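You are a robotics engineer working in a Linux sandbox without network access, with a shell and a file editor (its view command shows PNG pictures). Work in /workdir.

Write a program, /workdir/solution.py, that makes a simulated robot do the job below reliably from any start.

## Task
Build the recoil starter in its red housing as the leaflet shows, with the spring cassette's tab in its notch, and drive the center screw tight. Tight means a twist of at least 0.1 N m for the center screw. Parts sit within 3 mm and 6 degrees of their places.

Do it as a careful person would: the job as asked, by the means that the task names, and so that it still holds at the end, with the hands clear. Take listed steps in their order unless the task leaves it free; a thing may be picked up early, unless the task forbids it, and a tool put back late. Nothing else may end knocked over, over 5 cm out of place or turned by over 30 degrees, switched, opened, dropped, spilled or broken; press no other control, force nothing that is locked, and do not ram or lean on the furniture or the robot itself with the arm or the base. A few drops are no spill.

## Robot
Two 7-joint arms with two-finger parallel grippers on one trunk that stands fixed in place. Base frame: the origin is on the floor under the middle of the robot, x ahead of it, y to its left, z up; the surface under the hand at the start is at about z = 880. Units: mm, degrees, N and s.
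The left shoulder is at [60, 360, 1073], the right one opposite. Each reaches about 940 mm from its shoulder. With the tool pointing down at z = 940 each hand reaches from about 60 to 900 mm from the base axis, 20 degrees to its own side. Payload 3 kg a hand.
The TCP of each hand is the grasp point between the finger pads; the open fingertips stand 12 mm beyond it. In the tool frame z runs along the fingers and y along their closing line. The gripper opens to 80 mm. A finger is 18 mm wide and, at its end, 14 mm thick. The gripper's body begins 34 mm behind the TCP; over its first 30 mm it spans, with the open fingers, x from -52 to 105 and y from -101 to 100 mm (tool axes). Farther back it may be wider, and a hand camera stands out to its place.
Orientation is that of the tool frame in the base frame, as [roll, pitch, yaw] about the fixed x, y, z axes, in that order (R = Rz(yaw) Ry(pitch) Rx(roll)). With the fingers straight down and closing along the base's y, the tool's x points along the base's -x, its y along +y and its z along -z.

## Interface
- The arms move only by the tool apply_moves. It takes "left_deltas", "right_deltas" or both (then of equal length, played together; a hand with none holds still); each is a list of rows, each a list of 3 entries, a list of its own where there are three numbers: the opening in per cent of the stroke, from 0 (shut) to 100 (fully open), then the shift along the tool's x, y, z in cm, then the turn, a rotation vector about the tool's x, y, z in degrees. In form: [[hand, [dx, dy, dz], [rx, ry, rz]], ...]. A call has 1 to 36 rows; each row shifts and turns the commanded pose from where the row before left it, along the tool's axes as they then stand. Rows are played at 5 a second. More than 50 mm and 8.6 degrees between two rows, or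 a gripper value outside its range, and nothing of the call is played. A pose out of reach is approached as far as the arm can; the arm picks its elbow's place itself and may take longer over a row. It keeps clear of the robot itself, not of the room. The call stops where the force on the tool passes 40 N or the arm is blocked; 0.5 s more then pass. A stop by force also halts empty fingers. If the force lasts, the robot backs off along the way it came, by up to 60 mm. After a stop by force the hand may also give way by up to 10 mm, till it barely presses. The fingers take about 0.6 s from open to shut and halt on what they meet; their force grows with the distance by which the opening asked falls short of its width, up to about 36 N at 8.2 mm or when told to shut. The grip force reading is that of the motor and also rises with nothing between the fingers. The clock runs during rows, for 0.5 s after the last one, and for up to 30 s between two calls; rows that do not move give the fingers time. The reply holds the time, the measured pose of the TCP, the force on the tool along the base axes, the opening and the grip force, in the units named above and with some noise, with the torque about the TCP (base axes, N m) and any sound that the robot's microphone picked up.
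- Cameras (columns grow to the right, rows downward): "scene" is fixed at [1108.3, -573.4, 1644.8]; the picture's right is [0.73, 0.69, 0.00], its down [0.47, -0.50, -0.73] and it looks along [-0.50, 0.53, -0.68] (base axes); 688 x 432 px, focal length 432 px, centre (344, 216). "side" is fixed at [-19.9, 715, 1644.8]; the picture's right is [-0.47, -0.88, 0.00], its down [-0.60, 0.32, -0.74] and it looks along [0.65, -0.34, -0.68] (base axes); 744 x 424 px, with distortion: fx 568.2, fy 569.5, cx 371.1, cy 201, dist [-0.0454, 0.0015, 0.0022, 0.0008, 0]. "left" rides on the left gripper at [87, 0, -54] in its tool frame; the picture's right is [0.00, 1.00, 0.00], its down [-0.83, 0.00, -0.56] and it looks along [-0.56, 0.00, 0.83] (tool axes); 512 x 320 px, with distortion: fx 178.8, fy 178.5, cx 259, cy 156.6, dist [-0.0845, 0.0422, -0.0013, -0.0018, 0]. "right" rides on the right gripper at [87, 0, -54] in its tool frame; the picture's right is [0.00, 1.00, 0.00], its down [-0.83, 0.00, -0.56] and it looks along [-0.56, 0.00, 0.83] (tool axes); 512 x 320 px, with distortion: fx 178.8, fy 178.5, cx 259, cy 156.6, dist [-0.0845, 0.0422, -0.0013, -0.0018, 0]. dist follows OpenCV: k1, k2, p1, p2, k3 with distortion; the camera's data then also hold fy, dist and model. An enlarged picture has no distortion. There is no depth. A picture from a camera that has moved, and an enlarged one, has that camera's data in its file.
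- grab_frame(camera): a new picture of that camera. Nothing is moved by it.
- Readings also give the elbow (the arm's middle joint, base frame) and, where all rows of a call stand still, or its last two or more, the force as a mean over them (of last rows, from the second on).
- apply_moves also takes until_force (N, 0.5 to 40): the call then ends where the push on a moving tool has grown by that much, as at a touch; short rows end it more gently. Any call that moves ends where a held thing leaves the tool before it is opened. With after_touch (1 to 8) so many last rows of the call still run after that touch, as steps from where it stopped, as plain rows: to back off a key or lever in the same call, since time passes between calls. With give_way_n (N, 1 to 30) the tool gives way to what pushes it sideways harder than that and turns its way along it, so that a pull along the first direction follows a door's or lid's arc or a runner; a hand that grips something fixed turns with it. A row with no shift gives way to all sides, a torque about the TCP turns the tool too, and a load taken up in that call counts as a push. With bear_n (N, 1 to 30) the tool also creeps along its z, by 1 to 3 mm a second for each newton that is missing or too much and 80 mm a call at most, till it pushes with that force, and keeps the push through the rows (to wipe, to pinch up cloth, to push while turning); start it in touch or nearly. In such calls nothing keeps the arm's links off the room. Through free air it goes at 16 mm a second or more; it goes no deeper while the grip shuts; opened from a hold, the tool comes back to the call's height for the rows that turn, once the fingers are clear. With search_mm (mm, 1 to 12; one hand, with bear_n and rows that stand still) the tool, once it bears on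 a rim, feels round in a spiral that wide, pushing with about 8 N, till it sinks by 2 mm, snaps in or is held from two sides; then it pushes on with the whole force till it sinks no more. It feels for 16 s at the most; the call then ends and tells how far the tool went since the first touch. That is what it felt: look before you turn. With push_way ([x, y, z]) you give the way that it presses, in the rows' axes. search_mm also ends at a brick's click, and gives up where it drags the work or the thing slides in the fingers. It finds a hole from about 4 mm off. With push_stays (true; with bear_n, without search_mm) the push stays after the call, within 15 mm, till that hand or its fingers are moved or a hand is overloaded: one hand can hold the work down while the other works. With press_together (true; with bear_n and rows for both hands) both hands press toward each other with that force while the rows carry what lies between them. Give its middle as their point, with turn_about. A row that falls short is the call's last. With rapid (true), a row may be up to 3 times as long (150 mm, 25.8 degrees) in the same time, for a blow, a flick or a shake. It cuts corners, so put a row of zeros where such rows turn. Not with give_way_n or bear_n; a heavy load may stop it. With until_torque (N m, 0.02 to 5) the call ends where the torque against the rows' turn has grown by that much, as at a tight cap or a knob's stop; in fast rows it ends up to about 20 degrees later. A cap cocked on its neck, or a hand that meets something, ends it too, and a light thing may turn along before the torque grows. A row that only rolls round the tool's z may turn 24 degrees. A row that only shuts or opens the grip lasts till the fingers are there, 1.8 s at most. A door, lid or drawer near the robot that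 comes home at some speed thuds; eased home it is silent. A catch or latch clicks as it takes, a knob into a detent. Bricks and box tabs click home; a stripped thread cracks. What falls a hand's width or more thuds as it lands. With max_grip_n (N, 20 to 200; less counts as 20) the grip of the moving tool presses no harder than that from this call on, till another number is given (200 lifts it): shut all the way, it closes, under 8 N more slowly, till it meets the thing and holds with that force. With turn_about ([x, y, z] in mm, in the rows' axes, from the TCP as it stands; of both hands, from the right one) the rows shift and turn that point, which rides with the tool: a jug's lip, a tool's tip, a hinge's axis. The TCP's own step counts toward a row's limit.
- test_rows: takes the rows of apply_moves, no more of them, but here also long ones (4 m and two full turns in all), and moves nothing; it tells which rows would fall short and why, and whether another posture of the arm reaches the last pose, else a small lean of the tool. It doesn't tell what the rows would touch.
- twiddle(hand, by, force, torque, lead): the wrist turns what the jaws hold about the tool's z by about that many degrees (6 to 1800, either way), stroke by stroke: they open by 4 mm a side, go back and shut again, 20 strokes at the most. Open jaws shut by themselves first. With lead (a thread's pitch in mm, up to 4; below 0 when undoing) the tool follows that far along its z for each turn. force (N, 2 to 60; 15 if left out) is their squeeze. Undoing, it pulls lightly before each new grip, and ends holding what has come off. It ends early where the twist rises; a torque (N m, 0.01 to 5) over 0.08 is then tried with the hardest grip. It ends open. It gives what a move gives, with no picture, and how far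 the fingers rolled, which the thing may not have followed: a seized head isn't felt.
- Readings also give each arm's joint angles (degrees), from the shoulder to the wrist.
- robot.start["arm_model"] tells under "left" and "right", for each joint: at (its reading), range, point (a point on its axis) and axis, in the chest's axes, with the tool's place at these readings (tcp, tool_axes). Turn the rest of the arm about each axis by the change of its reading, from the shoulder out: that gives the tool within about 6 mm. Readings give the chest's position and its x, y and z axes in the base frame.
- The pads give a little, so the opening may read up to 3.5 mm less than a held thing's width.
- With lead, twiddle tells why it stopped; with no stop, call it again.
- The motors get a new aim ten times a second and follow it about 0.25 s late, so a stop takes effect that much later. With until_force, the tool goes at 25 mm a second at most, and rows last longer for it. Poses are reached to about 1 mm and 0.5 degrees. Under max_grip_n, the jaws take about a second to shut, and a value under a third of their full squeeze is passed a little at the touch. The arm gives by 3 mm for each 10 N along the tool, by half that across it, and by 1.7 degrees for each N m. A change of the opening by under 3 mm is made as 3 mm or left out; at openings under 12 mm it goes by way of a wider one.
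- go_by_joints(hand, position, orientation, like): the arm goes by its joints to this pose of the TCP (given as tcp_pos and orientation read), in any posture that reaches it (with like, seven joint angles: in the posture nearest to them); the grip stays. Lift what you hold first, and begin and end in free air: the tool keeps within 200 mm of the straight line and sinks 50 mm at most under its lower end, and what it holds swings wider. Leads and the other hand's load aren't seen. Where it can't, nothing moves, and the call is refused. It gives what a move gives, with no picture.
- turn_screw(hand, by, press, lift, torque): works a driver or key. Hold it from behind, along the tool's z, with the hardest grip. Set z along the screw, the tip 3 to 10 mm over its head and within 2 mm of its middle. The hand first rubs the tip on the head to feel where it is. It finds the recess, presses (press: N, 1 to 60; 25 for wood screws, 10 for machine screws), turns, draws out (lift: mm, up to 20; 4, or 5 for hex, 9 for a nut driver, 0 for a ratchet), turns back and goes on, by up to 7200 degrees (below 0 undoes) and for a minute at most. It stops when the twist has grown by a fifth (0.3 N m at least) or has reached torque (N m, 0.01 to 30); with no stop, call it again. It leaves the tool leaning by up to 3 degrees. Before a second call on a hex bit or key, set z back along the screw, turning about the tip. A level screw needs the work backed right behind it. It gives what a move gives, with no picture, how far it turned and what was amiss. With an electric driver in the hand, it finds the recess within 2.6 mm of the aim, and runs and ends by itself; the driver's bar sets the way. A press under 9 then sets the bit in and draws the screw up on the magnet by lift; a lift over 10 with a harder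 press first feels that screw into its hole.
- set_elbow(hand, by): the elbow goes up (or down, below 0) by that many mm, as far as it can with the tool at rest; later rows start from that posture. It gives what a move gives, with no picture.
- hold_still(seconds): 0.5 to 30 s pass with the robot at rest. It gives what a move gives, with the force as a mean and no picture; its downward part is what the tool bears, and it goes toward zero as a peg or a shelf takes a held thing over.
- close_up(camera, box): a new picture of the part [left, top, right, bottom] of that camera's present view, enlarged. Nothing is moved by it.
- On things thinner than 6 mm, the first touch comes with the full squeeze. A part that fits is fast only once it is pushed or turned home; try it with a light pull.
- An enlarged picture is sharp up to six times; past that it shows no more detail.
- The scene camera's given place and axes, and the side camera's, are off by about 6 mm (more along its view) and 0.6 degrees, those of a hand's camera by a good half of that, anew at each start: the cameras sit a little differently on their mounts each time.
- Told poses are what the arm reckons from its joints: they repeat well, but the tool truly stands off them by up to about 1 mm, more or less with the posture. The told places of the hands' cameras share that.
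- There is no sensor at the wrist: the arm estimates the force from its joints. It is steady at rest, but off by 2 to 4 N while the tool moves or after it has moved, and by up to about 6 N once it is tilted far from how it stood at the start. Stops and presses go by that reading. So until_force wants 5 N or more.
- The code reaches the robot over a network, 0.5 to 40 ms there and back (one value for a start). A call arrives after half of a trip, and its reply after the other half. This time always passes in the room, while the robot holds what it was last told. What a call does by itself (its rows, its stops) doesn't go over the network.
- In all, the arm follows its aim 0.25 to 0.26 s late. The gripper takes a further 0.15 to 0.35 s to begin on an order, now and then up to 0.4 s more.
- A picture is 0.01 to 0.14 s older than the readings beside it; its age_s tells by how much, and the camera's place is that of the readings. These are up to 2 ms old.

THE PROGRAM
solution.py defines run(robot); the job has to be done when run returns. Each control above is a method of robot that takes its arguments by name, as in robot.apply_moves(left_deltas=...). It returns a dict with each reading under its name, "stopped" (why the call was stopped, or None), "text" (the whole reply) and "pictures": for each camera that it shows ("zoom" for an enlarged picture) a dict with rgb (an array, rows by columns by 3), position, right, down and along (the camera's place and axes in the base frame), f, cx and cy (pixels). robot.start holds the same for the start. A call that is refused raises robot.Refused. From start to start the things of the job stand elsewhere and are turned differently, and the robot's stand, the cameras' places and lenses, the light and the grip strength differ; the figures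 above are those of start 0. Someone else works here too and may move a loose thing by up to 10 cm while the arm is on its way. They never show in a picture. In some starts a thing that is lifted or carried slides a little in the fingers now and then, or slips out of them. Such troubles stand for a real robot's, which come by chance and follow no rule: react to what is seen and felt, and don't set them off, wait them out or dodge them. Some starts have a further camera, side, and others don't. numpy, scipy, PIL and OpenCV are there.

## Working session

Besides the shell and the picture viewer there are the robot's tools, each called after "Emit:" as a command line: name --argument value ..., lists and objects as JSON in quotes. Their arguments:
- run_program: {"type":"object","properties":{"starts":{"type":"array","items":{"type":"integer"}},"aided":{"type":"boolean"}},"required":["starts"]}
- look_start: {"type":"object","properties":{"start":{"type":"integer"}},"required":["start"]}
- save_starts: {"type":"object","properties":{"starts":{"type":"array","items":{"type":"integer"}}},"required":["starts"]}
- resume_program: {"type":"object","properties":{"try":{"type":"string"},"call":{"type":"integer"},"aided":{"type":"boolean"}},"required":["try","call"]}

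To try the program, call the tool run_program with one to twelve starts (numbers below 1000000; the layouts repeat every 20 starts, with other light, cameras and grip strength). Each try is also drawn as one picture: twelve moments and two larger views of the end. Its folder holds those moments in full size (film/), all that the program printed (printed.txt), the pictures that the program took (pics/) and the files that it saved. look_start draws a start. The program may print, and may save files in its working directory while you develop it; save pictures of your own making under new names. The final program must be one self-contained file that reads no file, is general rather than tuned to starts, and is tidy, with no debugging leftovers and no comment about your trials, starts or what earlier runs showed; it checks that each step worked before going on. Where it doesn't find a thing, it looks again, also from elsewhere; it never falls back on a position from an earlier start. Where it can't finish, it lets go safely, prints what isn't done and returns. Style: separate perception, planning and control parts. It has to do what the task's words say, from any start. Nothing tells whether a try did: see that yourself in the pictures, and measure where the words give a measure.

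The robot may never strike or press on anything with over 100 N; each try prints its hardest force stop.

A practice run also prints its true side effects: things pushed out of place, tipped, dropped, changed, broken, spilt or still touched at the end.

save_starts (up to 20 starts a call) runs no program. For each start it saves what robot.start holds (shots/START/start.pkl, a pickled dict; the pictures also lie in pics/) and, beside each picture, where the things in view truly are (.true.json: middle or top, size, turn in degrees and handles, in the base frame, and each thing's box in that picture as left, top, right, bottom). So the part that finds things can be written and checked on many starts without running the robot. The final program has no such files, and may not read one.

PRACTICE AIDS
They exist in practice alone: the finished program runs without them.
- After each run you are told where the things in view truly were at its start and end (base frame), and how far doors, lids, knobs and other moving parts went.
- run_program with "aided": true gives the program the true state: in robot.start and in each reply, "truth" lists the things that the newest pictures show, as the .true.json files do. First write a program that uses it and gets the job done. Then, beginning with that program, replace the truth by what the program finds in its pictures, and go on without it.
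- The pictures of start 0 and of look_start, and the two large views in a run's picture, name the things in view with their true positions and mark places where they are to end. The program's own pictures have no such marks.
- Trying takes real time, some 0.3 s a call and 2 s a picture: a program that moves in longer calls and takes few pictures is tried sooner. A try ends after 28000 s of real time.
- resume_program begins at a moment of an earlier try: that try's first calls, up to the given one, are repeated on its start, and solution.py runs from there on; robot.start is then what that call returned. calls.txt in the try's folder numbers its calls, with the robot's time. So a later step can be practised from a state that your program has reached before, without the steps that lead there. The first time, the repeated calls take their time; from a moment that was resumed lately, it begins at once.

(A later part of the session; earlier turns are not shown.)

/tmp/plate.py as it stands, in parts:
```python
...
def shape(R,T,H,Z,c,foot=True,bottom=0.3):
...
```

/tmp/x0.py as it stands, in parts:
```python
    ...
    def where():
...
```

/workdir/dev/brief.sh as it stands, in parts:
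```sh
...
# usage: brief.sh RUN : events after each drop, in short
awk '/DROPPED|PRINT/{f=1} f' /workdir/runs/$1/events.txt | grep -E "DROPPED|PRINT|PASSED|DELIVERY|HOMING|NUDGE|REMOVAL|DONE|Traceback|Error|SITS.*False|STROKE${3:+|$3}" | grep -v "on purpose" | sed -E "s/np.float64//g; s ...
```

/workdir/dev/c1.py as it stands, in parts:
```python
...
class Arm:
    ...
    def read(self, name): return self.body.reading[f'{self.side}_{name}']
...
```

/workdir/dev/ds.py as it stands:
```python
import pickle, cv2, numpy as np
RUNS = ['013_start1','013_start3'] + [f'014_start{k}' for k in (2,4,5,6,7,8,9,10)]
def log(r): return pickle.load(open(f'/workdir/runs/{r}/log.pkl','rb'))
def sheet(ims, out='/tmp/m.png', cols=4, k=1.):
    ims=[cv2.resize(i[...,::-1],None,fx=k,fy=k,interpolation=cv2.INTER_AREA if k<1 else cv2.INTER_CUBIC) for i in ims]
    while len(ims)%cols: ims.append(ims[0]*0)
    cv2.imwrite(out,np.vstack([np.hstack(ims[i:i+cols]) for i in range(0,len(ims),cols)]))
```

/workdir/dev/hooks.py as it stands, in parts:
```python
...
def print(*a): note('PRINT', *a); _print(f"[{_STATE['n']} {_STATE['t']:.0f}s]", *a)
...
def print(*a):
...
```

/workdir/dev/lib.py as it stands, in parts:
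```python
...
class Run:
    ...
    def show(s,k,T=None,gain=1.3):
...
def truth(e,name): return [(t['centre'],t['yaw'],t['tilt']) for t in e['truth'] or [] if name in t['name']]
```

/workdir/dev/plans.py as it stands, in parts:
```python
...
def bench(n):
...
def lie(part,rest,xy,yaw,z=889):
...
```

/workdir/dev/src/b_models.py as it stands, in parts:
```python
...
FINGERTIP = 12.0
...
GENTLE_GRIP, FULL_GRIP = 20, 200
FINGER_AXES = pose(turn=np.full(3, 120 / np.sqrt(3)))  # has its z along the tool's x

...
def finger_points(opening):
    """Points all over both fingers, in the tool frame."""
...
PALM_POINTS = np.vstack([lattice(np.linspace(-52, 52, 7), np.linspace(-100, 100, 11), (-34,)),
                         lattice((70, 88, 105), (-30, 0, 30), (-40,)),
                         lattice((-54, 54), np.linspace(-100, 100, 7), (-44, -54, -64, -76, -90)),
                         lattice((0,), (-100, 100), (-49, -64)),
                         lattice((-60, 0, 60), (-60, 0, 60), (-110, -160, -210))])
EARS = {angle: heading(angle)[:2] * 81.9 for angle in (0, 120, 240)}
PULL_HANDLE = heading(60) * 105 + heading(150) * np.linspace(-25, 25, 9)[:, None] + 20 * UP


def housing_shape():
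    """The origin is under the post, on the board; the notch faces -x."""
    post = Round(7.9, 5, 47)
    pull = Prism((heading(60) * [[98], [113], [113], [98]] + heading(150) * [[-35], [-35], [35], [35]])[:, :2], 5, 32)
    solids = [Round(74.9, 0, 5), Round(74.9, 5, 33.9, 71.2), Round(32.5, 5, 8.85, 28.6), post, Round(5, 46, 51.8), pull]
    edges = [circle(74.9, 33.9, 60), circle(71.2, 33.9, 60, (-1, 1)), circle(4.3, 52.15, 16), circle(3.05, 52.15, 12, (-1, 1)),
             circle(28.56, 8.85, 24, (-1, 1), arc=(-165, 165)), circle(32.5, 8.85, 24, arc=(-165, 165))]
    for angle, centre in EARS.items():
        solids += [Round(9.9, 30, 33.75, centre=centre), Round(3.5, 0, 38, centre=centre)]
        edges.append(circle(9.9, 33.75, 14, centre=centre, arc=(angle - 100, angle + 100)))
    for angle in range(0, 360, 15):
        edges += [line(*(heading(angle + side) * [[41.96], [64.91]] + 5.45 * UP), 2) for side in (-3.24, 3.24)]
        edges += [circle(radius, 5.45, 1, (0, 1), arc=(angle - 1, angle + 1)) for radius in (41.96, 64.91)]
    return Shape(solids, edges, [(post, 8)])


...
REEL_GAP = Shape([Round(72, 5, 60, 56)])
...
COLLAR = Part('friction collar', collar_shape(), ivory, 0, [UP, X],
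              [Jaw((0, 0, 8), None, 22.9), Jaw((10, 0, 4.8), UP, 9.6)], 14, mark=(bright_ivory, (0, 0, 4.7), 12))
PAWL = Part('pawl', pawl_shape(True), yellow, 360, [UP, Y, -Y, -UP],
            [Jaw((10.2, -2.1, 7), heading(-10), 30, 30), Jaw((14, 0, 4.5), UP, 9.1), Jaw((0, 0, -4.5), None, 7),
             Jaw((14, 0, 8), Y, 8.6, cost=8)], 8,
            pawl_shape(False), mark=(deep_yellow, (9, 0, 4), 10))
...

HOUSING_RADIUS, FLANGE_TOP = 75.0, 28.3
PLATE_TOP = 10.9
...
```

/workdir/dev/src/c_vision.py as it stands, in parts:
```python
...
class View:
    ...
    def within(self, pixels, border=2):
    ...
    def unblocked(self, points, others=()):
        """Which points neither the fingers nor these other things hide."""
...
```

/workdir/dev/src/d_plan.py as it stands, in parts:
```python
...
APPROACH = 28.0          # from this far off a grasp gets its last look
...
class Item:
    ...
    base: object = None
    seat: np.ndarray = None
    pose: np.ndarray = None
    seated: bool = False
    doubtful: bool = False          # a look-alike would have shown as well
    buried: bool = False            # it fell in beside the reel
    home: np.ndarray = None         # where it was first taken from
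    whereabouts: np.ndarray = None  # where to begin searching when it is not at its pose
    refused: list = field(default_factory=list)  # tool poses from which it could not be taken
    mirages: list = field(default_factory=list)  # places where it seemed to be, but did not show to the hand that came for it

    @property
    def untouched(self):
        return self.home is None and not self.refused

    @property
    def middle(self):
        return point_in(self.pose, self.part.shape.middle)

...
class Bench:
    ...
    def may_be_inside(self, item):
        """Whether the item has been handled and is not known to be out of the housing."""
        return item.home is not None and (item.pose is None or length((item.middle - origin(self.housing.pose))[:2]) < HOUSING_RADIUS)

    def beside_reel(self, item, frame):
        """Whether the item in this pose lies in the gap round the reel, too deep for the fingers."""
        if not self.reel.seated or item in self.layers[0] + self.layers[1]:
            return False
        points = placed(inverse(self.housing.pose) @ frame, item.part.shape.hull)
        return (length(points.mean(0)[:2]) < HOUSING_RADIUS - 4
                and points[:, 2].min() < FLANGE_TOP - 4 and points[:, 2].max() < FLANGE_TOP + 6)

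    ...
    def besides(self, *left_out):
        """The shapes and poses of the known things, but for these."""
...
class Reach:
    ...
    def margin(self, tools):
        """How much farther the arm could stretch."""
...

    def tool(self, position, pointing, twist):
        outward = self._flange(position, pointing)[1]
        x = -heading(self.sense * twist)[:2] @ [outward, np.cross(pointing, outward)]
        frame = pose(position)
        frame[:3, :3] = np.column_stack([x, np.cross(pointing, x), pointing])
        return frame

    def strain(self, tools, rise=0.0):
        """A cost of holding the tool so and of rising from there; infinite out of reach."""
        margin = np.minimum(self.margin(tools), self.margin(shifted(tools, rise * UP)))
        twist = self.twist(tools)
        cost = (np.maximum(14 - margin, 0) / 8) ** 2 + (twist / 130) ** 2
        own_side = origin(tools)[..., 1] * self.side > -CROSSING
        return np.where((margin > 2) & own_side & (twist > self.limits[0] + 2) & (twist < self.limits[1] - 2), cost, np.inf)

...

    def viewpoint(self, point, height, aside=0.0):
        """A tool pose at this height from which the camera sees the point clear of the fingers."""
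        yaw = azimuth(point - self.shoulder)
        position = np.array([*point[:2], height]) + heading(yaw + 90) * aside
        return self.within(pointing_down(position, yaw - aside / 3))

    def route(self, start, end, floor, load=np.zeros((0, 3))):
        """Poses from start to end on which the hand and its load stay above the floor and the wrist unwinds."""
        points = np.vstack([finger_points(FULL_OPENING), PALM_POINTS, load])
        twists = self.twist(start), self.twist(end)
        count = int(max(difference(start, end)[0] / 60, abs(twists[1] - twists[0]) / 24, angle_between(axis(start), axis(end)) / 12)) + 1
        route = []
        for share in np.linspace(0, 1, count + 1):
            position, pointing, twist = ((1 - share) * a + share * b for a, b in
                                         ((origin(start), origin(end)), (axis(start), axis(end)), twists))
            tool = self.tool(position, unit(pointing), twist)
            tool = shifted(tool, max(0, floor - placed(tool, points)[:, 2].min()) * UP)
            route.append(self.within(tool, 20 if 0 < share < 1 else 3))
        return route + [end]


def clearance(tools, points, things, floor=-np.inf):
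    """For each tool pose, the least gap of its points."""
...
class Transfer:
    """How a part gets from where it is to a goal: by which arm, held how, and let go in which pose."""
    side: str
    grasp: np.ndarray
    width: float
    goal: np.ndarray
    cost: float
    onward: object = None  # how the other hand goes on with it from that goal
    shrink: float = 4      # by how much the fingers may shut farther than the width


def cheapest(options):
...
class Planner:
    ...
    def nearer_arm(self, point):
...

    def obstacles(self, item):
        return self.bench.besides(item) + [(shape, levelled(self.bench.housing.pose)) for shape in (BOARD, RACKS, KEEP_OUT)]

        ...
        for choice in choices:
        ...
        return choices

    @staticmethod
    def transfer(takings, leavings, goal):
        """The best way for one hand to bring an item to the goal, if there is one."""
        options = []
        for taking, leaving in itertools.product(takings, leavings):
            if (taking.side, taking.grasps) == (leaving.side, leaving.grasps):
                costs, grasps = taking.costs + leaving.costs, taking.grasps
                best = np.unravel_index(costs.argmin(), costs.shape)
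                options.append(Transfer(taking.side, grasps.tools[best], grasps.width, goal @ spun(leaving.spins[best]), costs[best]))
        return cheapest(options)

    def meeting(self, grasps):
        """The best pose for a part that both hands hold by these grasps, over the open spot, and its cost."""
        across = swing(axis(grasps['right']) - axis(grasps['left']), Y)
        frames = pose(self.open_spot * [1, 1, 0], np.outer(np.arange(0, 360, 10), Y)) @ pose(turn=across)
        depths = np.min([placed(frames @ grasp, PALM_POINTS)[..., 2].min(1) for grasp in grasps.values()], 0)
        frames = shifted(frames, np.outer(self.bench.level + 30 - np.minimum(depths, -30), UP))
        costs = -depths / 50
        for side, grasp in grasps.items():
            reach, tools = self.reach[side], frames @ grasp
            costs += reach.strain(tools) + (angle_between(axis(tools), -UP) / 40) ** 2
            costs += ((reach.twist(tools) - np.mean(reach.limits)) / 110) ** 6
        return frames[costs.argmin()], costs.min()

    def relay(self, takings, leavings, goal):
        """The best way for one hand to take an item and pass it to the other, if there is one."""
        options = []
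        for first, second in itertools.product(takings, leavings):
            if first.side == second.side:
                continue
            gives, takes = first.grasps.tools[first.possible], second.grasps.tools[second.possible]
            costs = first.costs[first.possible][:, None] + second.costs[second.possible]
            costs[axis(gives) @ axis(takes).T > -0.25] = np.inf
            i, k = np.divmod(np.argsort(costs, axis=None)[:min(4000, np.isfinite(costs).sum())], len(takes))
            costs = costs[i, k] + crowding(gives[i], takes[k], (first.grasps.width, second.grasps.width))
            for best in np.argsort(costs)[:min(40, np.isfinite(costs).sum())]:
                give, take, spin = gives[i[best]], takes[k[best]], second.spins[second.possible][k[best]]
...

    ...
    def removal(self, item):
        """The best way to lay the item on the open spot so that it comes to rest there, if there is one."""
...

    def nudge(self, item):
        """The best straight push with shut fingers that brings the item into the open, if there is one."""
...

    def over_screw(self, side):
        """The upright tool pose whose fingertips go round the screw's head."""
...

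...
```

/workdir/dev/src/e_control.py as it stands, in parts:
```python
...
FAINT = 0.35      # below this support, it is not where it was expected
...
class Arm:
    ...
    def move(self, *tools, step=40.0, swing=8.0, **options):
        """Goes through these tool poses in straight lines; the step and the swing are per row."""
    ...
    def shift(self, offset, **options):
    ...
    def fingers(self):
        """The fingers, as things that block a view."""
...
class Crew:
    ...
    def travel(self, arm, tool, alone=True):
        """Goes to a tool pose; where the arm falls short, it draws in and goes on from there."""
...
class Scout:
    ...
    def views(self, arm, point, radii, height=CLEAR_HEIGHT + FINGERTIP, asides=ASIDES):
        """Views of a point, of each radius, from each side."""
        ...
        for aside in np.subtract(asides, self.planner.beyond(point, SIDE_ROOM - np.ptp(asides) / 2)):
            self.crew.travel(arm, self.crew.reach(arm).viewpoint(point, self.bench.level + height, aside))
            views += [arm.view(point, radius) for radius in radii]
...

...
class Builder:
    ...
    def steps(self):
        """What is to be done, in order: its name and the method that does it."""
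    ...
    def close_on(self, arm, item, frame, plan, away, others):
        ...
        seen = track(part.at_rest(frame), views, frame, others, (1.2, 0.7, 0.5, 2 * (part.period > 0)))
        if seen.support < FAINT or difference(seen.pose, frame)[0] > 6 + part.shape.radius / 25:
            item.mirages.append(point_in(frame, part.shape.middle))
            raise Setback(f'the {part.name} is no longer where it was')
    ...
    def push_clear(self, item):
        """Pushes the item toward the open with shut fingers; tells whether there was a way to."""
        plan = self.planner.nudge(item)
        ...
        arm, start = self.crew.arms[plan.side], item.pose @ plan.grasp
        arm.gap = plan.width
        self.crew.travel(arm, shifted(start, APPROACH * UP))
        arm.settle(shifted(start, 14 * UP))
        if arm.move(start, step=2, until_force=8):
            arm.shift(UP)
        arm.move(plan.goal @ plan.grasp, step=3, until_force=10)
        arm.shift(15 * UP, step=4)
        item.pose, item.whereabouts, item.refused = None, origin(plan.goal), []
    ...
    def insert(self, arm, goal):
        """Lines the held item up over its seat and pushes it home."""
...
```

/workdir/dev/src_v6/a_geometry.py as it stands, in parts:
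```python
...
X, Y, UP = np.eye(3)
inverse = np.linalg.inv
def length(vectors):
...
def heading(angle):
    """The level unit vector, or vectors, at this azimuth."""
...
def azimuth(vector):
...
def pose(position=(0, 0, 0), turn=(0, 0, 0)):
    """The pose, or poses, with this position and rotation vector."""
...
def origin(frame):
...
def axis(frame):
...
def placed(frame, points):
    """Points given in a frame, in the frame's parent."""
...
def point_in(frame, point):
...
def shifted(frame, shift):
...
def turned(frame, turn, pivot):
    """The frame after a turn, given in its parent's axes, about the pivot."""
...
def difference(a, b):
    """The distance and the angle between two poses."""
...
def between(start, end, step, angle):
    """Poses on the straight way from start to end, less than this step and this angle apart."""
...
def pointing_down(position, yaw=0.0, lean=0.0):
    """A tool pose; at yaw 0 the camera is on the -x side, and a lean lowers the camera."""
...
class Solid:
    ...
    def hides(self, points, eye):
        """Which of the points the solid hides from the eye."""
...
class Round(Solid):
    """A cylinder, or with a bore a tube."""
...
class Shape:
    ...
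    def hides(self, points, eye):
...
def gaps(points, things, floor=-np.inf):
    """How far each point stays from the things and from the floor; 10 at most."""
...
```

View /tmp/m.png

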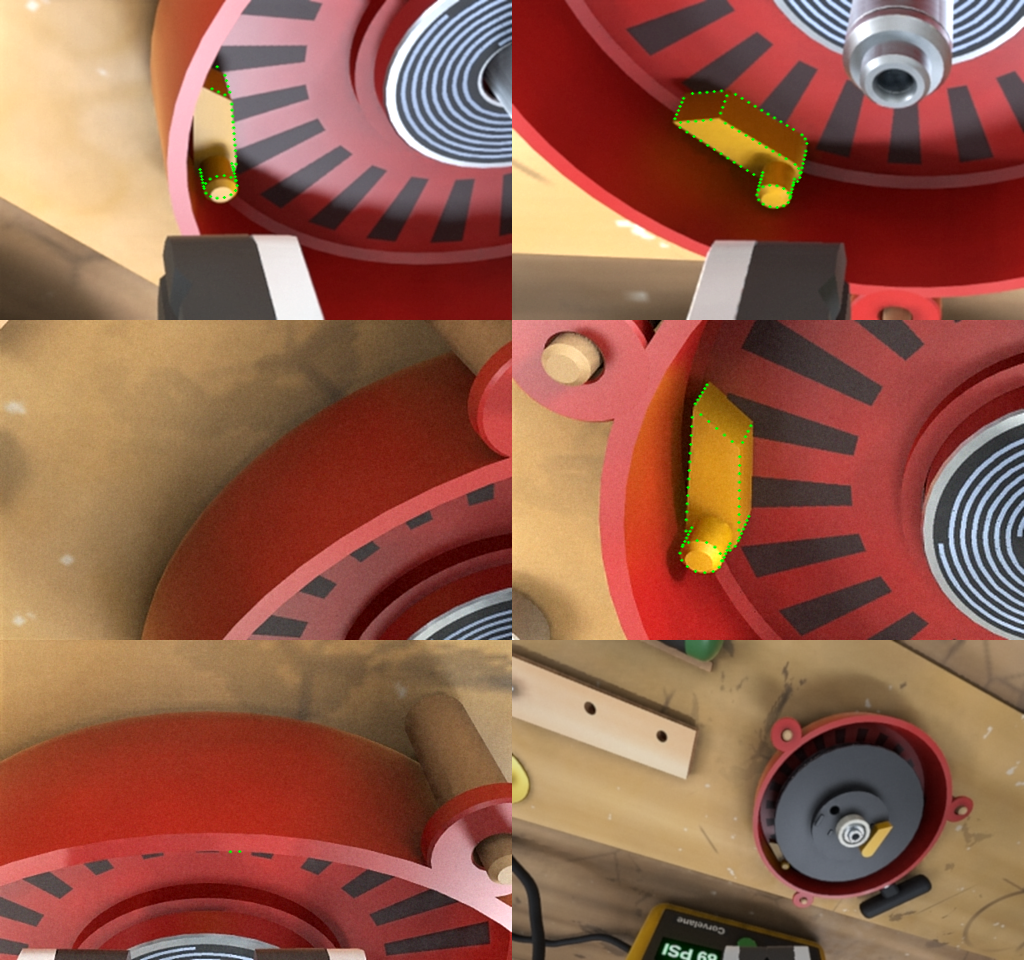

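```bash
cd /workdir && . dev/ev.sh; grep -n "def pointing_down" -A8 dev/src/a_geometry.py; grep -n "def hides" -A16 dev/src/a_geometry.py | tail -18; ev 045_start116 55 108 | grep -v guess | cut -c1-150; ev 044_start116 62 111 | grep -E "cassette|touch" | cut -c1-150
```

```text
125:def pointing_down(position, yaw=0.0, lean=0.0):
126-    """A tool pose; at yaw 0 the camera is on the -x side, and a lean lowers the camera."""
127-    return pose(position, np.multiply.outer(yaw, UP)) @ pose(turn=(180 - lean) * Y)
128-
129-
130-class Solid:
131-    """An outline in the xy plane, drawn out along z from low to high."""
132-
133-    def __init__(self, low, high, centre, reach):
--
242:    def hides(self, points, eye):
243-        return np.any([solid.hides(points, eye) for solid in self.solids], 0)
244-
245-    def contours(self, eyes, stride=1):
246-        """For each eye: points and tangents of all contours, and which of them face it."""
247-        edges = self.edges[::stride]
248-        points, tangents = (np.broadcast_to(edges[:, k], (len(eyes), len(edges), 3)) for k in (0, 1))
249-        facing = np.maximum(*(eyes @ edges[:, k].T - np.sum(edges[:, 0] * edges[:, k], 1) for k in (2, 3))) > 1
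250-        pieces = [(points, tangents, facing)]
251-        for solid, count in self.flanks:
252-            away = eyes[:, :2] - solid.centre
253-            spread = np.degrees(np.arccos(np.minimum(solid.radius / length(away), 1)))
254-            heights = np.linspace(solid.low, solid.high, max(1, count // stride) + 2)[1:-1, None] * UP
255-            for sign in (-1, 1):
256-                flank = (heading(azimuth(away) + sign * spread) * solid.radius + [*solid.centre, 0])[:, None] + heights
257-                pieces.append((flank, UP + 0 * flank, (spread[:, None] + 0 * flank[..., 0]) > 60))
258-        return tuple(np.concatenate(piece, 1) for piece in zip(*pieces))
[57 73s] #7 identify friction collar examine sup 0.73 [838.0, -210.1, 888.7, 0.0, 0.0, 0.0] d [-1.2 0.3 1.2 0. 0. 14.6] 0.6s
[61 78s] #8 identify center screw examine sup 0.71 [768.6, -270.5, 892.1, -0.0, 0.0, -0.0] d [-0.9 0.9 1.9 -0. 0. 9.2] 0.3s
[61 78s] DONE find the kit
[61 78s] SITS spring cassette False [19.8, 292.4, -5.6, 0.1, -0.1, 54.9]
[66 86s] #9 identify spring cassette examine sup 0.68 [787.8, 271.6, 888.2, -0.0, -0.0, 54.8] d [-0.2 -0.4 0.1 -0. -0. -0.1] 0.6s
[66 86s] DELIVERY spring cassette ('left', 56, [-0.8, 0.0, 17.5, 0.0, 175.0, -0.0], 'cost', 10.4, 'goal', [768.4, -20.4, 894.0, -0.1, -0.0, 0.1], 'twi
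[69 92s] #10 track spring cassette close_on sup 0.80 [788.0, 272.0, 888.1, 0.0, 0.8, 55.0] d [ 0.2 0.4 -0.1 -0.4 0.7 0.1] 0.1s
[75 98s] settled [-0.2 0.9 0.4] [ 0.1 -0. 0.3]
[78 103s] grip 55.2 32.8
[79 104s] TAKEN spring cassette left [14. 41. -8. 81. 1. 56. 62.] tilt 1.0
[83 109s] #11 track spring cassette measure_held sup 0.87 [768.5, -20.1, 946.9, -0.3, -1.2, -3.5] d [-0.8 0.1 -0.4 -0.1 -1.3 -4.3] 0.3s
[83 109s] #12 track housing refit_base sup 0.96 [767.7, -20.1, 888.9, -0.0, 0.1, -0.0] d [-0.8 0.4 -0.1 -0. 0.1 -0.1] 0.3s
[86 112s] settled [-0. -0.2 0.5] [ 0. 0.1 -0.1]
[87 120s] ! apply_moves ["touch row 36
[88 122s] ! apply_moves ["touch row 4
[91 125s] #13 track spring cassette measure_held sup 0.87 [765.7, -20.0, 948.1, 0.2, 4.3, -3.0] d [-0.4 0.3 0.2 0.2 4.1 -2.9] 0.3s
[91 125s] #14 track housing refit_base sup 0.95 [767.8, -19.9, 888.9, -0.0, 0.1, -0.1] d [ 0.1 0.1 0.1 -0. 0.1 -0.1] 0.4s
[94 128s] settled [-0. -0.2 0.2] [-0.1 -0.1 -0.1]
[95 131s] ! apply_moves ["touch row 11
[96 137s] ! apply_moves ["touch row 29
[97 139s] ! apply_moves ["touch row 4
[98 140s] INSERTED spring cassette [ 0.7 -0.4 2.3] [-0.8, -1.2, -1.6]
[105 152s] #15 track housing align sup 0.94 [769.2, -20.8, 889.1, -0.1, 0.1, -0.0] d [ 1.4 -0.9 0.2 -0. 0. 0.1] 0.5s
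[108 154s] #16 track housing align sup 0.94 [768.5, -20.2, 889.3, -0.0, 0.1, 0.0] d [ 0.7 -0.3 0.3 -0. 0.1 0.2] 0.5s
[108 154s] #17 track spring cassette inspect sup 0.90 [767.2, -19.9, 896.1, 1.6, 3.5, -5.8] d [-1.3 0.5 -0.1 1.8 3.5 -5.6] 0.5s
[108 154s] SITS spring cassette False [-0.6, 0.1, 2.2, 1.7, 3.5, -5.7]
[108 154s] PRINT Trying again: the spring cassette does not sit in its place.
[66 86s] #9 identify spring cassette examine sup 0.68 [787.8, 271.3, 889.0, -0.0, -0.0, 54.7] d [-0.5 -0.7 1.2 -0.1 0. -0.2] 0.6s
[66 86s] DELIVERY spring cassette ('left', 56, [-0.8, 0.0, 17.5, 0.0, 175.0, -0.0], 'cost', 10.4, 'goal', [768.5, -20.5, 893.8, -0.0, 0.0, 0.1], 'twis
[69 92s] #10 track spring cassette close_on sup 0.78 [788.1, 271.3, 889.2, -0.1, 0.1, 54.7] d [ 0.3 0. 0.1 -0.1 0.1 -0. ] 0.2s
[79 104s] TAKEN spring cassette left [14. 40. -8. 82. 1. 55. 62.] tilt 0.0
[83 109s] #11 track spring cassette measure_held sup 0.84 [768.8, -20.2, 945.9, 0.0, -1.1, 5.2] d [ 0.2 -0.1 -1.4 0.1 -1. 5. ] 0.3s
[90 123s] ! apply_moves ["touch row 36
[91 125s] ! apply_moves ["touch row 5
[94 128s] #13 track spring cassette measure_held sup 0.88 [767.2, -20.5, 946.5, -0.8, 4.2, 3.5] d [-0.9 0.1 -0.2 -0.4 4.1 3.9] 0.3s
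[99 140s] ! apply_moves ["touch row 36
[100 142s] ! apply_moves ["touch row 4
[101 143s] INSERTED spring cassette [0.9 0.1 2.3] [1.0, 1.5, -0.2]
[111 158s] #17 track spring cassette inspect sup 0.88 [766.6, -20.2, 895.9, -1.1, 3.9, 4.7] d [-2. 0. -0.1 -1. 3.8 4.8] 0.5s
[111 158s] SITS spring cassette False [-1.1, 0.1, 2.2, -1.1, 3.8, 4.7]
[111 158s] PRINT Trying again: the spring cassette does not sit in its place.
```

```bash
cd /workdir && grep -hE "measure_held" runs/04[45]_start116/events.txt | sed -E 's/sup ([0-9.]+) \[.*\] d/\1/; s/ +/ /g' | cut -c1-100; cat > /tmp/v.py <<'EOF'
exec(open('/workdir/dev/lib.py').read())
q = Run('045_start116')
ims = q.show(10) + q.show(11)[:1] + q.show(13)[:1] + q.show(17)[:1]
sheet(ims, cols=2)
for k in (10, 11, 13, 17): print(truth(q.views[q.fits[k]['views'][0]], 'cassette'))
EOF
OMP_NUM_THREADS=1 python /tmp/v.py
```

```text
[83 109s] #11 track spring cassette measure_held 0.84 [ 0.2 -0.1 -1.4 0.1 -1. 5. ] 0.3s
[94 128s] #13 track spring cassette measure_held 0.88 [-0.9 0.1 -0.2 -0.4 4.1 3.9] 0.3s
[129 180s] #20 track spring cassette measure_held 0.86 [-0. 0.1 0. -0. 0.1 0. ] 0.3s
[162 228s] #27 track rope reel measure_held 0.87 [-0.2 -0. -0.4 -0.3 -0.1 0.2] 0.3s
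[168 240s] #29 track rope reel measure_held 0.87 [-0.2 0.7 -2.6 0.4 0.1 0.2] 0.3s
[176 252s] #31 track rope reel measure_held 0.86 [-0.2 -0.3 -0.2 0.1 0.5 0.1] 0.3s
[212 306s] #38 track friction collar measure_held 0.88 [ 0.6 0.1 0.3 0.6 -0.3 -0. ] 0.2s
[251 352s] #45 track pawl measure_held 0.99 [ 0.5 -0.9 0.7 0.1 1.1 0.9] 0.2s
[544 848s] #88 track rope reel measure_held 0.90 [ 0.9 -0.9 -7.4 -2.2 -4.9 0.1] 0.3s
[600 913s] #94 track rope reel measure_held 0.90 [-0.2 0.5 -0.3 -0. -0.3 0.2] 0.3s
[635 967s] #101 track friction collar measure_held 0.91 [-0.4 -0.6 0.9 -0.2 -0.1 -0. ] 0.2s
[668 1016s] #108 track pawl measure_held 0.98 [ 1.4 1.1 1. -0.1 0.1 -0.2] 0.3s
[709 1075s] #116 track pawl measure_held 0.72 [ 3.8 -0.1 0.3 -0.2 -3.5 -3.2] 0.2s
[740 1120s] #120 track pawl measure_held 0.65 [ 0.8 1.6 2. 4.4 10.2 -2.7] 0.2s
[846 1291s] #135 track pawl measure_held 0.93 [ 0.5 -0.1 -0.7 2.5 0.5 1.2] 0.1s
[868 1321s] #137 track pawl measure_held 0.98 [-0.6 0.2 2.4 -4.3 6. -0.9] 0.2s
[898 1362s] #141 track pawl measure_held 0.95 [ 1. -1. 2.5 -6.1 5.7 2.1] 0.2s
[83 109s] #11 track spring cassette measure_held 0.87 [-0.8 0.1 -0.4 -0.1 -1.3 -4.3] 0.3s
[91 125s] #13 track spring cassette measure_held 0.87 [-0.4 0.3 0.2 0.2 4.1 -2.9] 0.3s
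[133 184s] #21 track spring cassette measure_held 0.84 [-0.3 -0.1 0.4 0.2 0.5 0.2] 0.3s
[180 246s] #32 track rope reel measure_held 0.75 [-0.2 -0. -0.4 -0.1 -0.5 0.2] 0.3s
[267 357s] #52 track friction collar measure_held 0.91 [1. 0.7 0.7 0.1 0.2 0. ] 0.2s
[315 418s] #66 track pawl measure_held 0.94 [ 1. 0.8 0.4 0. -0.3 0.3] 0.2s
[([785.0, 268.0, 894.0], -35.0, 0)]
[([764.0, -20.0, 952.0], -94.0, 1)]
[([762.0, -20.0, 953.0], -93.0, 4)]
[([764.0, -20.0, 901.0], -96.0, 4)]
```

View /tmp/m.png

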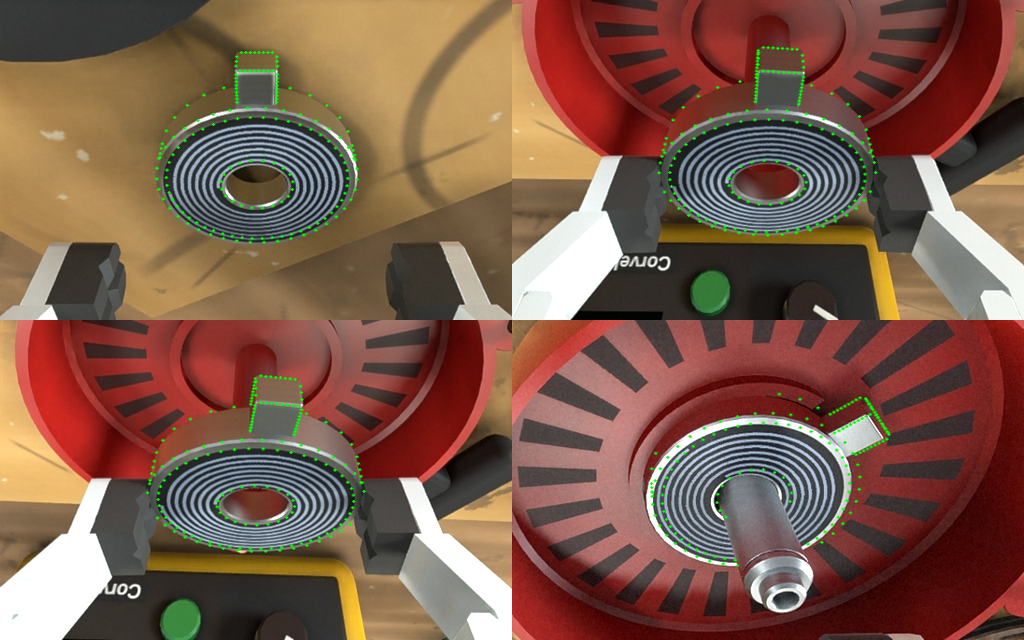

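```bash
cd /workdir && cat > /tmp/ed.py <<'EOF'
import sys; sys.path.insert(0,'/workdir/dev'); from edit import *
# ---- viewpoints
sub('b', """FINGER_AXES = pose(""", """CAMERA_PLACE = (87, 0, -54)  # roughly, in the tool frame
FINGER_AXES = pose(""")
sub('b', """def housing_shape():""", """WALL = Round(74.9, 5, 33.9, 71.2)


def housing_shape():""")
sub('b', "Round(74.9, 0, 5), Round(74.9, 5, 33.9, 71.2), ", "Round(74.9, 0, 5), WALL, ")
sub('b', """ + 20 * UP


WALL""", """ + 20 * UP
WALL""")
sub('b', "HOUSING_RADIUS, FLANGE_TOP = 75.0, 28.3", "FLANGE_TOP = 28.3")
sub('d', "[:2]) < HOUSING_RADIUS)", "[:2]) < WALL.radius)")
sub('d', "< HOUSING_RADIUS - 4", "< WALL.radius - 4")
between('d', "    def viewpoint(self, point, height, aside=0.0):", "    def route(self", '''    def viewpoint(self, point, height, aside, turn):
        """A tool pose at this height from which the camera sees the point clear of the fingers."""
        yaw = azimuth(point - self.shoulder) + turn
        position = np.array([*point[:2], height]) + heading(yaw + 90) * aside
        return self.within(pointing_down(position, yaw - aside / 3))

''')
sub('d', """    def obstacles(self, item):""", '''    def viewpoint(self, side, point, height, aside):
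        """A tool pose for a view of the point, turned round it as far as it takes to see past the housing's wall."""
        reach, housing = self.reach[side], self.bench.housing.pose
        tools = [reach.viewpoint(point, self.bench.level + height, aside, turn) for turn in (0, 40, -40, 80, -80, 120, -120, 160, -160)]
        for tool in tools if housing is not None else ():
            local = inverse(housing) @ tool
            hidden = WALL.hides(placed(inverse(housing), point + 4 * heading(np.arange(0, 360, 90))), point_in(local, CAMERA_PLACE))
            if hidden.sum() < 2 and (tool is tools[0] or reach.can_twist(tool) and placed(local, PALM_POINTS)[:, 0].max() < 130):
                return tool
        return tools[0]

    def obstacles(self, item):''')
sub('d', """    def tool(self, position, pointing, twist):""", '''    def can_twist(self, tools):
        twist = self.twist(tools)
        return (twist > self.limits[0] + 2) & (twist < self.limits[1] - 2)

    def tool(self, position, pointing, twist):''')
sub('d', """        twist = self.twist(tools)
        cost = (np.maximum(14 - margin, 0) / 8) ** 2 + (twist / 130) ** 2
""", """        cost = (np.maximum(14 - margin, 0) / 8) ** 2 + (self.twist(tools) / 130) ** 2
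""")
sub('d', "own_side & (twist > self.limits[0] + 2) & (twist < self.limits[1] - 2), cost", "own_side & self.can_twist(tools), cost")
sub('e', "self.crew.reach(arm).viewpoint(point, self.bench.level + height, aside))", "self.planner.viewpoint(arm.side, point, height, aside))")
# ---- last look
sub('e', """        if seen.support < FAINT or difference(seen.pose, frame)[0] > 6 + part.shape.radius / 25:
""", """        if seen.support < FAINT and views[0].unblocked(placed(frame, part.shape.core), others).mean() < 0.4:
            seen.pose = frame
        elif seen.support < FAINT or difference(seen.pose, frame)[0] > 6 + part.shape.radius / 25:
""")
# ---- drag
sub('d', """    refused: list = field(default_factory=list)  # tool poses from which it could not be taken
""", """    refused: list = field(default_factory=list)  # tool poses from which it could not be taken
    nudged: list = field(default_factory=list)   # tool poses from which it was nudged
""")
sub('d', """    shrink: float = 4      # by how much the fingers may shut farther than the width
""", """    shrink: float = 4      # by how much the fingers may shut farther than the width
    press: float = 0       # of a nudge: how far the fingers go on down after a touch
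""")
between('d', "    def nudge(self, item):", "    def over_screw(self, side):", '''    @staticmethod
    def nudge_starts(item, bearing):
        """Where shut fingers stand to push the item this way, or to drag it by its top: tool pose, press and cost."""
        body, way, tips = placed(item.pose, item.part.shape.hull), heading(bearing), finger_points(0)
        crest = body[body[:, 2] > body[:, 2].max() - 1.5].mean(0)
        for yaw in bearing + np.arange(0, 360, 90):
            for aside, height in itertools.product((0, -5, 5, -10, 10), (1.5, 6)):
                tool = pointing_down([*item.middle[:2], body[:, 2].min() + FINGERTIP + height] + aside * heading(bearing + 90), yaw)
                behind = (body @ way).min() - (placed(tool, tips[tips[:, 2] > 0]) @ way).max() - 2
                yield shifted(tool, behind * way), -1, (aside / 3) ** 2 + 2 * height
            for ahead in (0, 4, 8):
                yield pointing_down(crest + ahead * way + (FINGERTIP - 4) * UP, yaw), 1.5, 15 + ahead

    def nudge(self, item):
        """The best straight stroke with shut fingers that brings the item into the open, if there is one."""
        things, pitfalls = self.obstacles(item), [(REEL_GAP, self.bench.housing.pose)] * self.bench.reel.seated
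        body, hand = placed(item.pose, item.part.shape.hull[::5]), np.vstack([finger_points(0), PALM_POINTS])
        surroundings = item.middle + np.vstack([heading(np.arange(0, 360, 20)) * radius for radius in range(12, 48, 5)])
        runs, options = np.arange(0, 81, 4), []
        for bearing in range(0, 360, 15):
            shifts = pose(np.outer(runs, heading(bearing)))
            blocked = np.mean(gaps(placed(shifts, body), things + pitfalls) < -1, 1)
            cramped = np.mean(gaps(placed(shifts, surroundings), things) < 0, 1)
            drawback = (400 * np.maximum.accumulate(blocked) + 100 * (blocked + cramped) + runs / 60
                        + length(item.middle + origin(shifts) - self.open_spot) / 15)
            for tool, press, cost in self.nudge_starts(item, bearing):
                clear = clearance(shifts @ tool, hand, things, self.bench.table) > 0.8
                cost += sum(10 * np.exp(-(difference(tool, tried)[0] / 6) ** 2) for tried in item.nudged)
                for side, reach in self.reach.items() if clear[0] else ():
                    costs = np.maximum.accumulate(np.where(clear, reach.strain(shifts @ tool, 20), np.inf))
                    costs += np.maximum(20 - reach.margin(shifts @ pointing_down(item.middle)), 0) / 4
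                    costs = np.where(runs > 10, costs + drawback + cost, np.inf)
                    options.append(Transfer(side, inverse(item.pose) @ tool, 0, shifts[costs.argmin()] @ item.pose, costs.min(), press=press))
        return cheapest(options)

''')
sub('e', '''"""Pushes the item toward the open with shut fingers; tells''', '''"""Pushes or drags the item toward the open with shut fingers; tells''')
sub('e', """        arm.gap = plan.width
        self.crew.travel(arm, shifted(start, APPROACH * UP))
""", """        arm.gap = plan.width
        item.nudged.append(start)
        self.crew.travel(arm, shifted(start, APPROACH * UP))
""")
sub('e', """            arm.shift(UP)
        arm.move(plan.goal @ plan.grasp, step=3, until_force=10)
""", """            arm.shift(-plan.press * UP)
        arm.shift(origin(plan.goal) - origin(item.pose), step=3, until_force=10)
""")
EOF
python /tmp/ed.py; cat dev/plans.py | head -30; grep -n "def hides" -A14 dev/src/a_geometry.py | head -18
```

```text
exec(open('/workdir/dev/lib.py').read())
import time
start=pickle.load(open('shots/0/start.pkl','rb'))
def bench(n):
    b=Bench(); b.housing.pose=pose((768,-20,889))
    homes=[pose((788,271,889),54*UP),pose((768,162,889),20*UP),pose((838,-210,889)),pose((761.5,-172,902)),pose((761.5,-220,902)),pose((840,-300,889)),pose((768,-270,893))]
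    for k,(i,h) in enumerate(zip(b.steps,homes)):
        i.pose=h
        if k<n: i.pose=i.goal(h); i.seated=True
    b.driver.pose=pose((693,-348,896),(-67.3,-67,-71))
    return b
def lie(part,rest,xy,yaw,z=889):
    T=spun(yaw)@pose(turn=swing(unit(rest),UP)); return unspun(part,shifted(T,np.array([*xy,z])-[*point_in(T,part.mark[1])[:2],lowest(part.shape,T)]))
if __name__=='__main__':
  for n,rest,xy,yaw in [(2,UP,(838,-210),0),(3,Y,(755,-117),0),(3,-Y,(810,-150),100),(4,-UP,(730,-150),50),(6,X+.17*UP,(810,-200),30),(6,X+.17*UP,(730,-250),120),(6,-UP,(810,-200),0),(2,X,(830,-170),20),(5,-UP,(830,-250),0)]:
    b=bench(n); P=Planner(start,b); it=b.steps[n]; it.pose=lie(it.part,rest,xy,yaw)
    t=time.time(); p=P.delivery(it); print(it.part.name,rest,xy,'%.1fs'%(time.time()-t))
    if p is None: print('   NONE'); continue
    tilt=lambda T: angle_between(axis(T),-UP).round()
    print('   ',p.side,p.width,'cost %.1f'%p.cost,'tilt',tilt(it.pose@p.grasp),'twist',P.reach[p.side].twist(it.pose@p.grasp).round(),P.reach[p.side].twist(p.goal@p.grasp).round(),'tcp',origin(p.grasp),axis(p.goal@p.grasp),origin(p.goal))
    if p.onward:
        o=p.onward; print('   ',o.side,o.width,'tilt',tilt(o.goal@o.grasp),'twist',P.reach[o.side].twist(p.goal@o.grasp).round(),P.reach[o.side].twist(o.goal@o.grasp).round(),'tcp',origin(o.grasp),axis(p.goal@o.grasp),'angle',angle_between(axis(p.grasp),axis(o.grasp)).round(),'crowd',crowding(p.grasp[None],o.grasp[None],(p.width,o.width)))
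145:    def hides(self, points, eye):
146-        """Which of the points the solid hides from the eye."""
147-        rays = eye - points
148-        climb = np.where(np.abs(rays[:, 2]) < 1e-6, 1e-6, rays[:, 2])
149-        slab = np.sort(([self.low, self.high] - points[:, 2:]) / climb[:, None], axis=1)
150-        run = length(rays[:, :2]) + 1e-6
151-        nearest = np.sum((self.centre - points[:, :2]) * rays[:, :2], axis=1) / run ** 2
152-        enter = np.maximum(np.maximum(slab[:, 0], nearest - self.reach / run), 0)
153-        leave = np.minimum(np.minimum(slab[:, 1], nearest + self.reach / run), 1)
154-        shares = np.linspace(enter, leave, 20, axis=1)[..., None]
155-        return (enter < leave) & (self.depth(points[:, None] + shares * rays[:, None]).max(1) > 0.1)
156-
157-
158-class Round(Solid):
159-    """A cylinder, or with a bore a tube."""
--
242:    def hides(self, points, eye):
243-        return np.any([solid.hides(points, eye) for solid in self.solids], 0)
```

```bash
cd /workdir && cat > /tmp/v.py <<'EOF'
__name__ = 'x'
exec(open('/workdir/dev/plans.py').read())
for n, rest, dyaw, r in ((4, -UP, 90, 64.5), (6, UP, 0, 65), (6, X+.17*UP, 0, 65), (2, X, 90, 65)):
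    for a in (0, 70, 180, 250):
        b = bench(1); P = Planner(start, b); it = b.steps[n]
        it.home = it.pose
        it.pose = lie(it.part, rest, np.array([768, -20]) + r * heading(a)[:2], 0, 894)
        long = it.pose[:3, 0] if it.part is PAWL else axis(it.pose)
        want = a + 90 if it.part is not COLLAR else a
        if abs(long[2]) < 0.9: it.pose = turned(it.pose, (want - azimuth(long)) * UP, it.middle)
        t = time.time(); rem = P.removal(it); t1 = time.time(); nu = P.nudge(it)
        vp = [round(float(azimuth(-P.viewpoint(P.nearer_arm(it.middle), it.middle, 92, s)[:3, 0]))) for s in (-55, 55)]
        print(it.part.name, a, 'gap %.1f' % gaps(placed(it.pose, it.part.shape.hull), b.besides(it)).min(), 'removal', rem and (rem.width, round(rem.cost)), 'nudge', nu and (nu.side, nu.press, round(nu.cost), (origin(nu.goal) - origin(it.pose))[:2].round()), 'views', vp, '%.0f %.0f s' % (t1 - t, time.time() - t1))
EOF
OMP_NUM_THREADS=1 python /tmp/v.py | sed 's/np.float64//g'
```

```text
pawl 0 gap -0.4 removal None nudge None views [42, 5] 3 6 s
pawl 70 gap -0.0 removal None nudge ('left', -1, 125, array([12.,  3.])) views [-5, -2] 4 5 s
pawl 180 gap -0.0 removal ((6.0), 96) nudge ('left', -1, 48, array([ -3., -12.])) views [46, -71] 5 6 s
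pawl 250 gap -0.0 removal ((9.0), 71) nudge ('right', 1.5, 57, array([ 6., 10.])) views [-40, 4] 4 6 s
center screw 0 gap -0.0 removal None nudge None views [42, 5] 4 6 s
center screw 70 gap -0.0 removal ((12.0), 105) nudge ('left', 1.5, 58, array([ -6., -10.])) views [-5, -2] 8 6 s
center screw 180 gap -0.0 removal ((12.0), 93) nudge ('right', 1.5, 49, array([20.,  0.])) views [86, -70] 9 6 s
center screw 250 gap -0.0 removal ((12.0), 101) nudge ('right', 1.5, 55, array([ 6., 10.])) views [-40, 4] 8 6 s
center screw 0 gap -1.8 removal None nudge None views [42, 5] 3 6 s
center screw 70 gap -1.3 removal ((6.0), 44) nudge ('left', -1, 162, array([12.,  3.])) views [-5, 38] 4 6 s
center screw 180 gap -0.0 removal ((6.0), 42) nudge ('right', -1, 26, array([-6., 10.])) views [46, 89] 5 6 s
center screw 250 gap -0.0 removal ((6.0), 43) nudge ('right', 1.5, 56, array([ 3., 12.])) views [-40, 4] 5 6 s
friction collar 0 gap 0.0 removal None nudge None views [42, 5] 3 6 s
friction collar 70 gap 0.0 removal None nudge ('left', 1.5, 48, array([ -8., -14.])) views [-5, -2] 3 5 s
friction collar 180 gap 0.0 removal None nudge ('right', 1.5, 39, array([20.,  0.])) views [86, -70] 4 6 s
friction collar 250 gap 0.0 removal None nudge ('right', 1.5, 44, array([ 7., 27.])) views [-40, 4] 3 6 s
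```

```bash
cd /workdir; ls dev dev/src; wc -l dev/src/*; cat dev/build.sh; ls -d tries/* 2>/dev/null | tail -5; ls
```

```text
dev:
ba1.pkl
ba2.pkl
base.py
brief.sh
build.sh
c1.py
cal.pkl
cal0.pkl
carry.py
drops.py
dropset.py
ds.py
e1.py
e10.py
e2.py
e3.py
e4.py
e5.py
e6.py
e7.py
e8.py
e9.py
edit.py
ev.sh
fall.py
g1.py
g2.py
g3.py
g4.py
gaps.py
geo.py
hooks.py
lib.py
mkdrop.sh
mkgap.sh
par.py
pecks.py
plans.py
resume.py
src
src_v1
src_v2
src_v3
src_v4
src_v5
src_v6
strokes.py
survey.py

dev/src:
a_geometry.py
b_models.py
c_vision.py
d_plan.py
e_control.py
   277 dev/src/a_geometry.py
   274 dev/src/b_models.py
   387 dev/src/c_vision.py
   593 dev/src/d_plan.py
   773 dev/src/e_control.py
  2304 total
#!/bin/bash
# usage: build.sh [hook files...]
cd /workdir; cat dev/src/[a-z]_*.py "$@" > solution.py; python -c "import ast;ast.parse(open('solution.py').read())" && wc -l solution.py
dev
mont.py
pics
runs
shots
solution.py
start0
```

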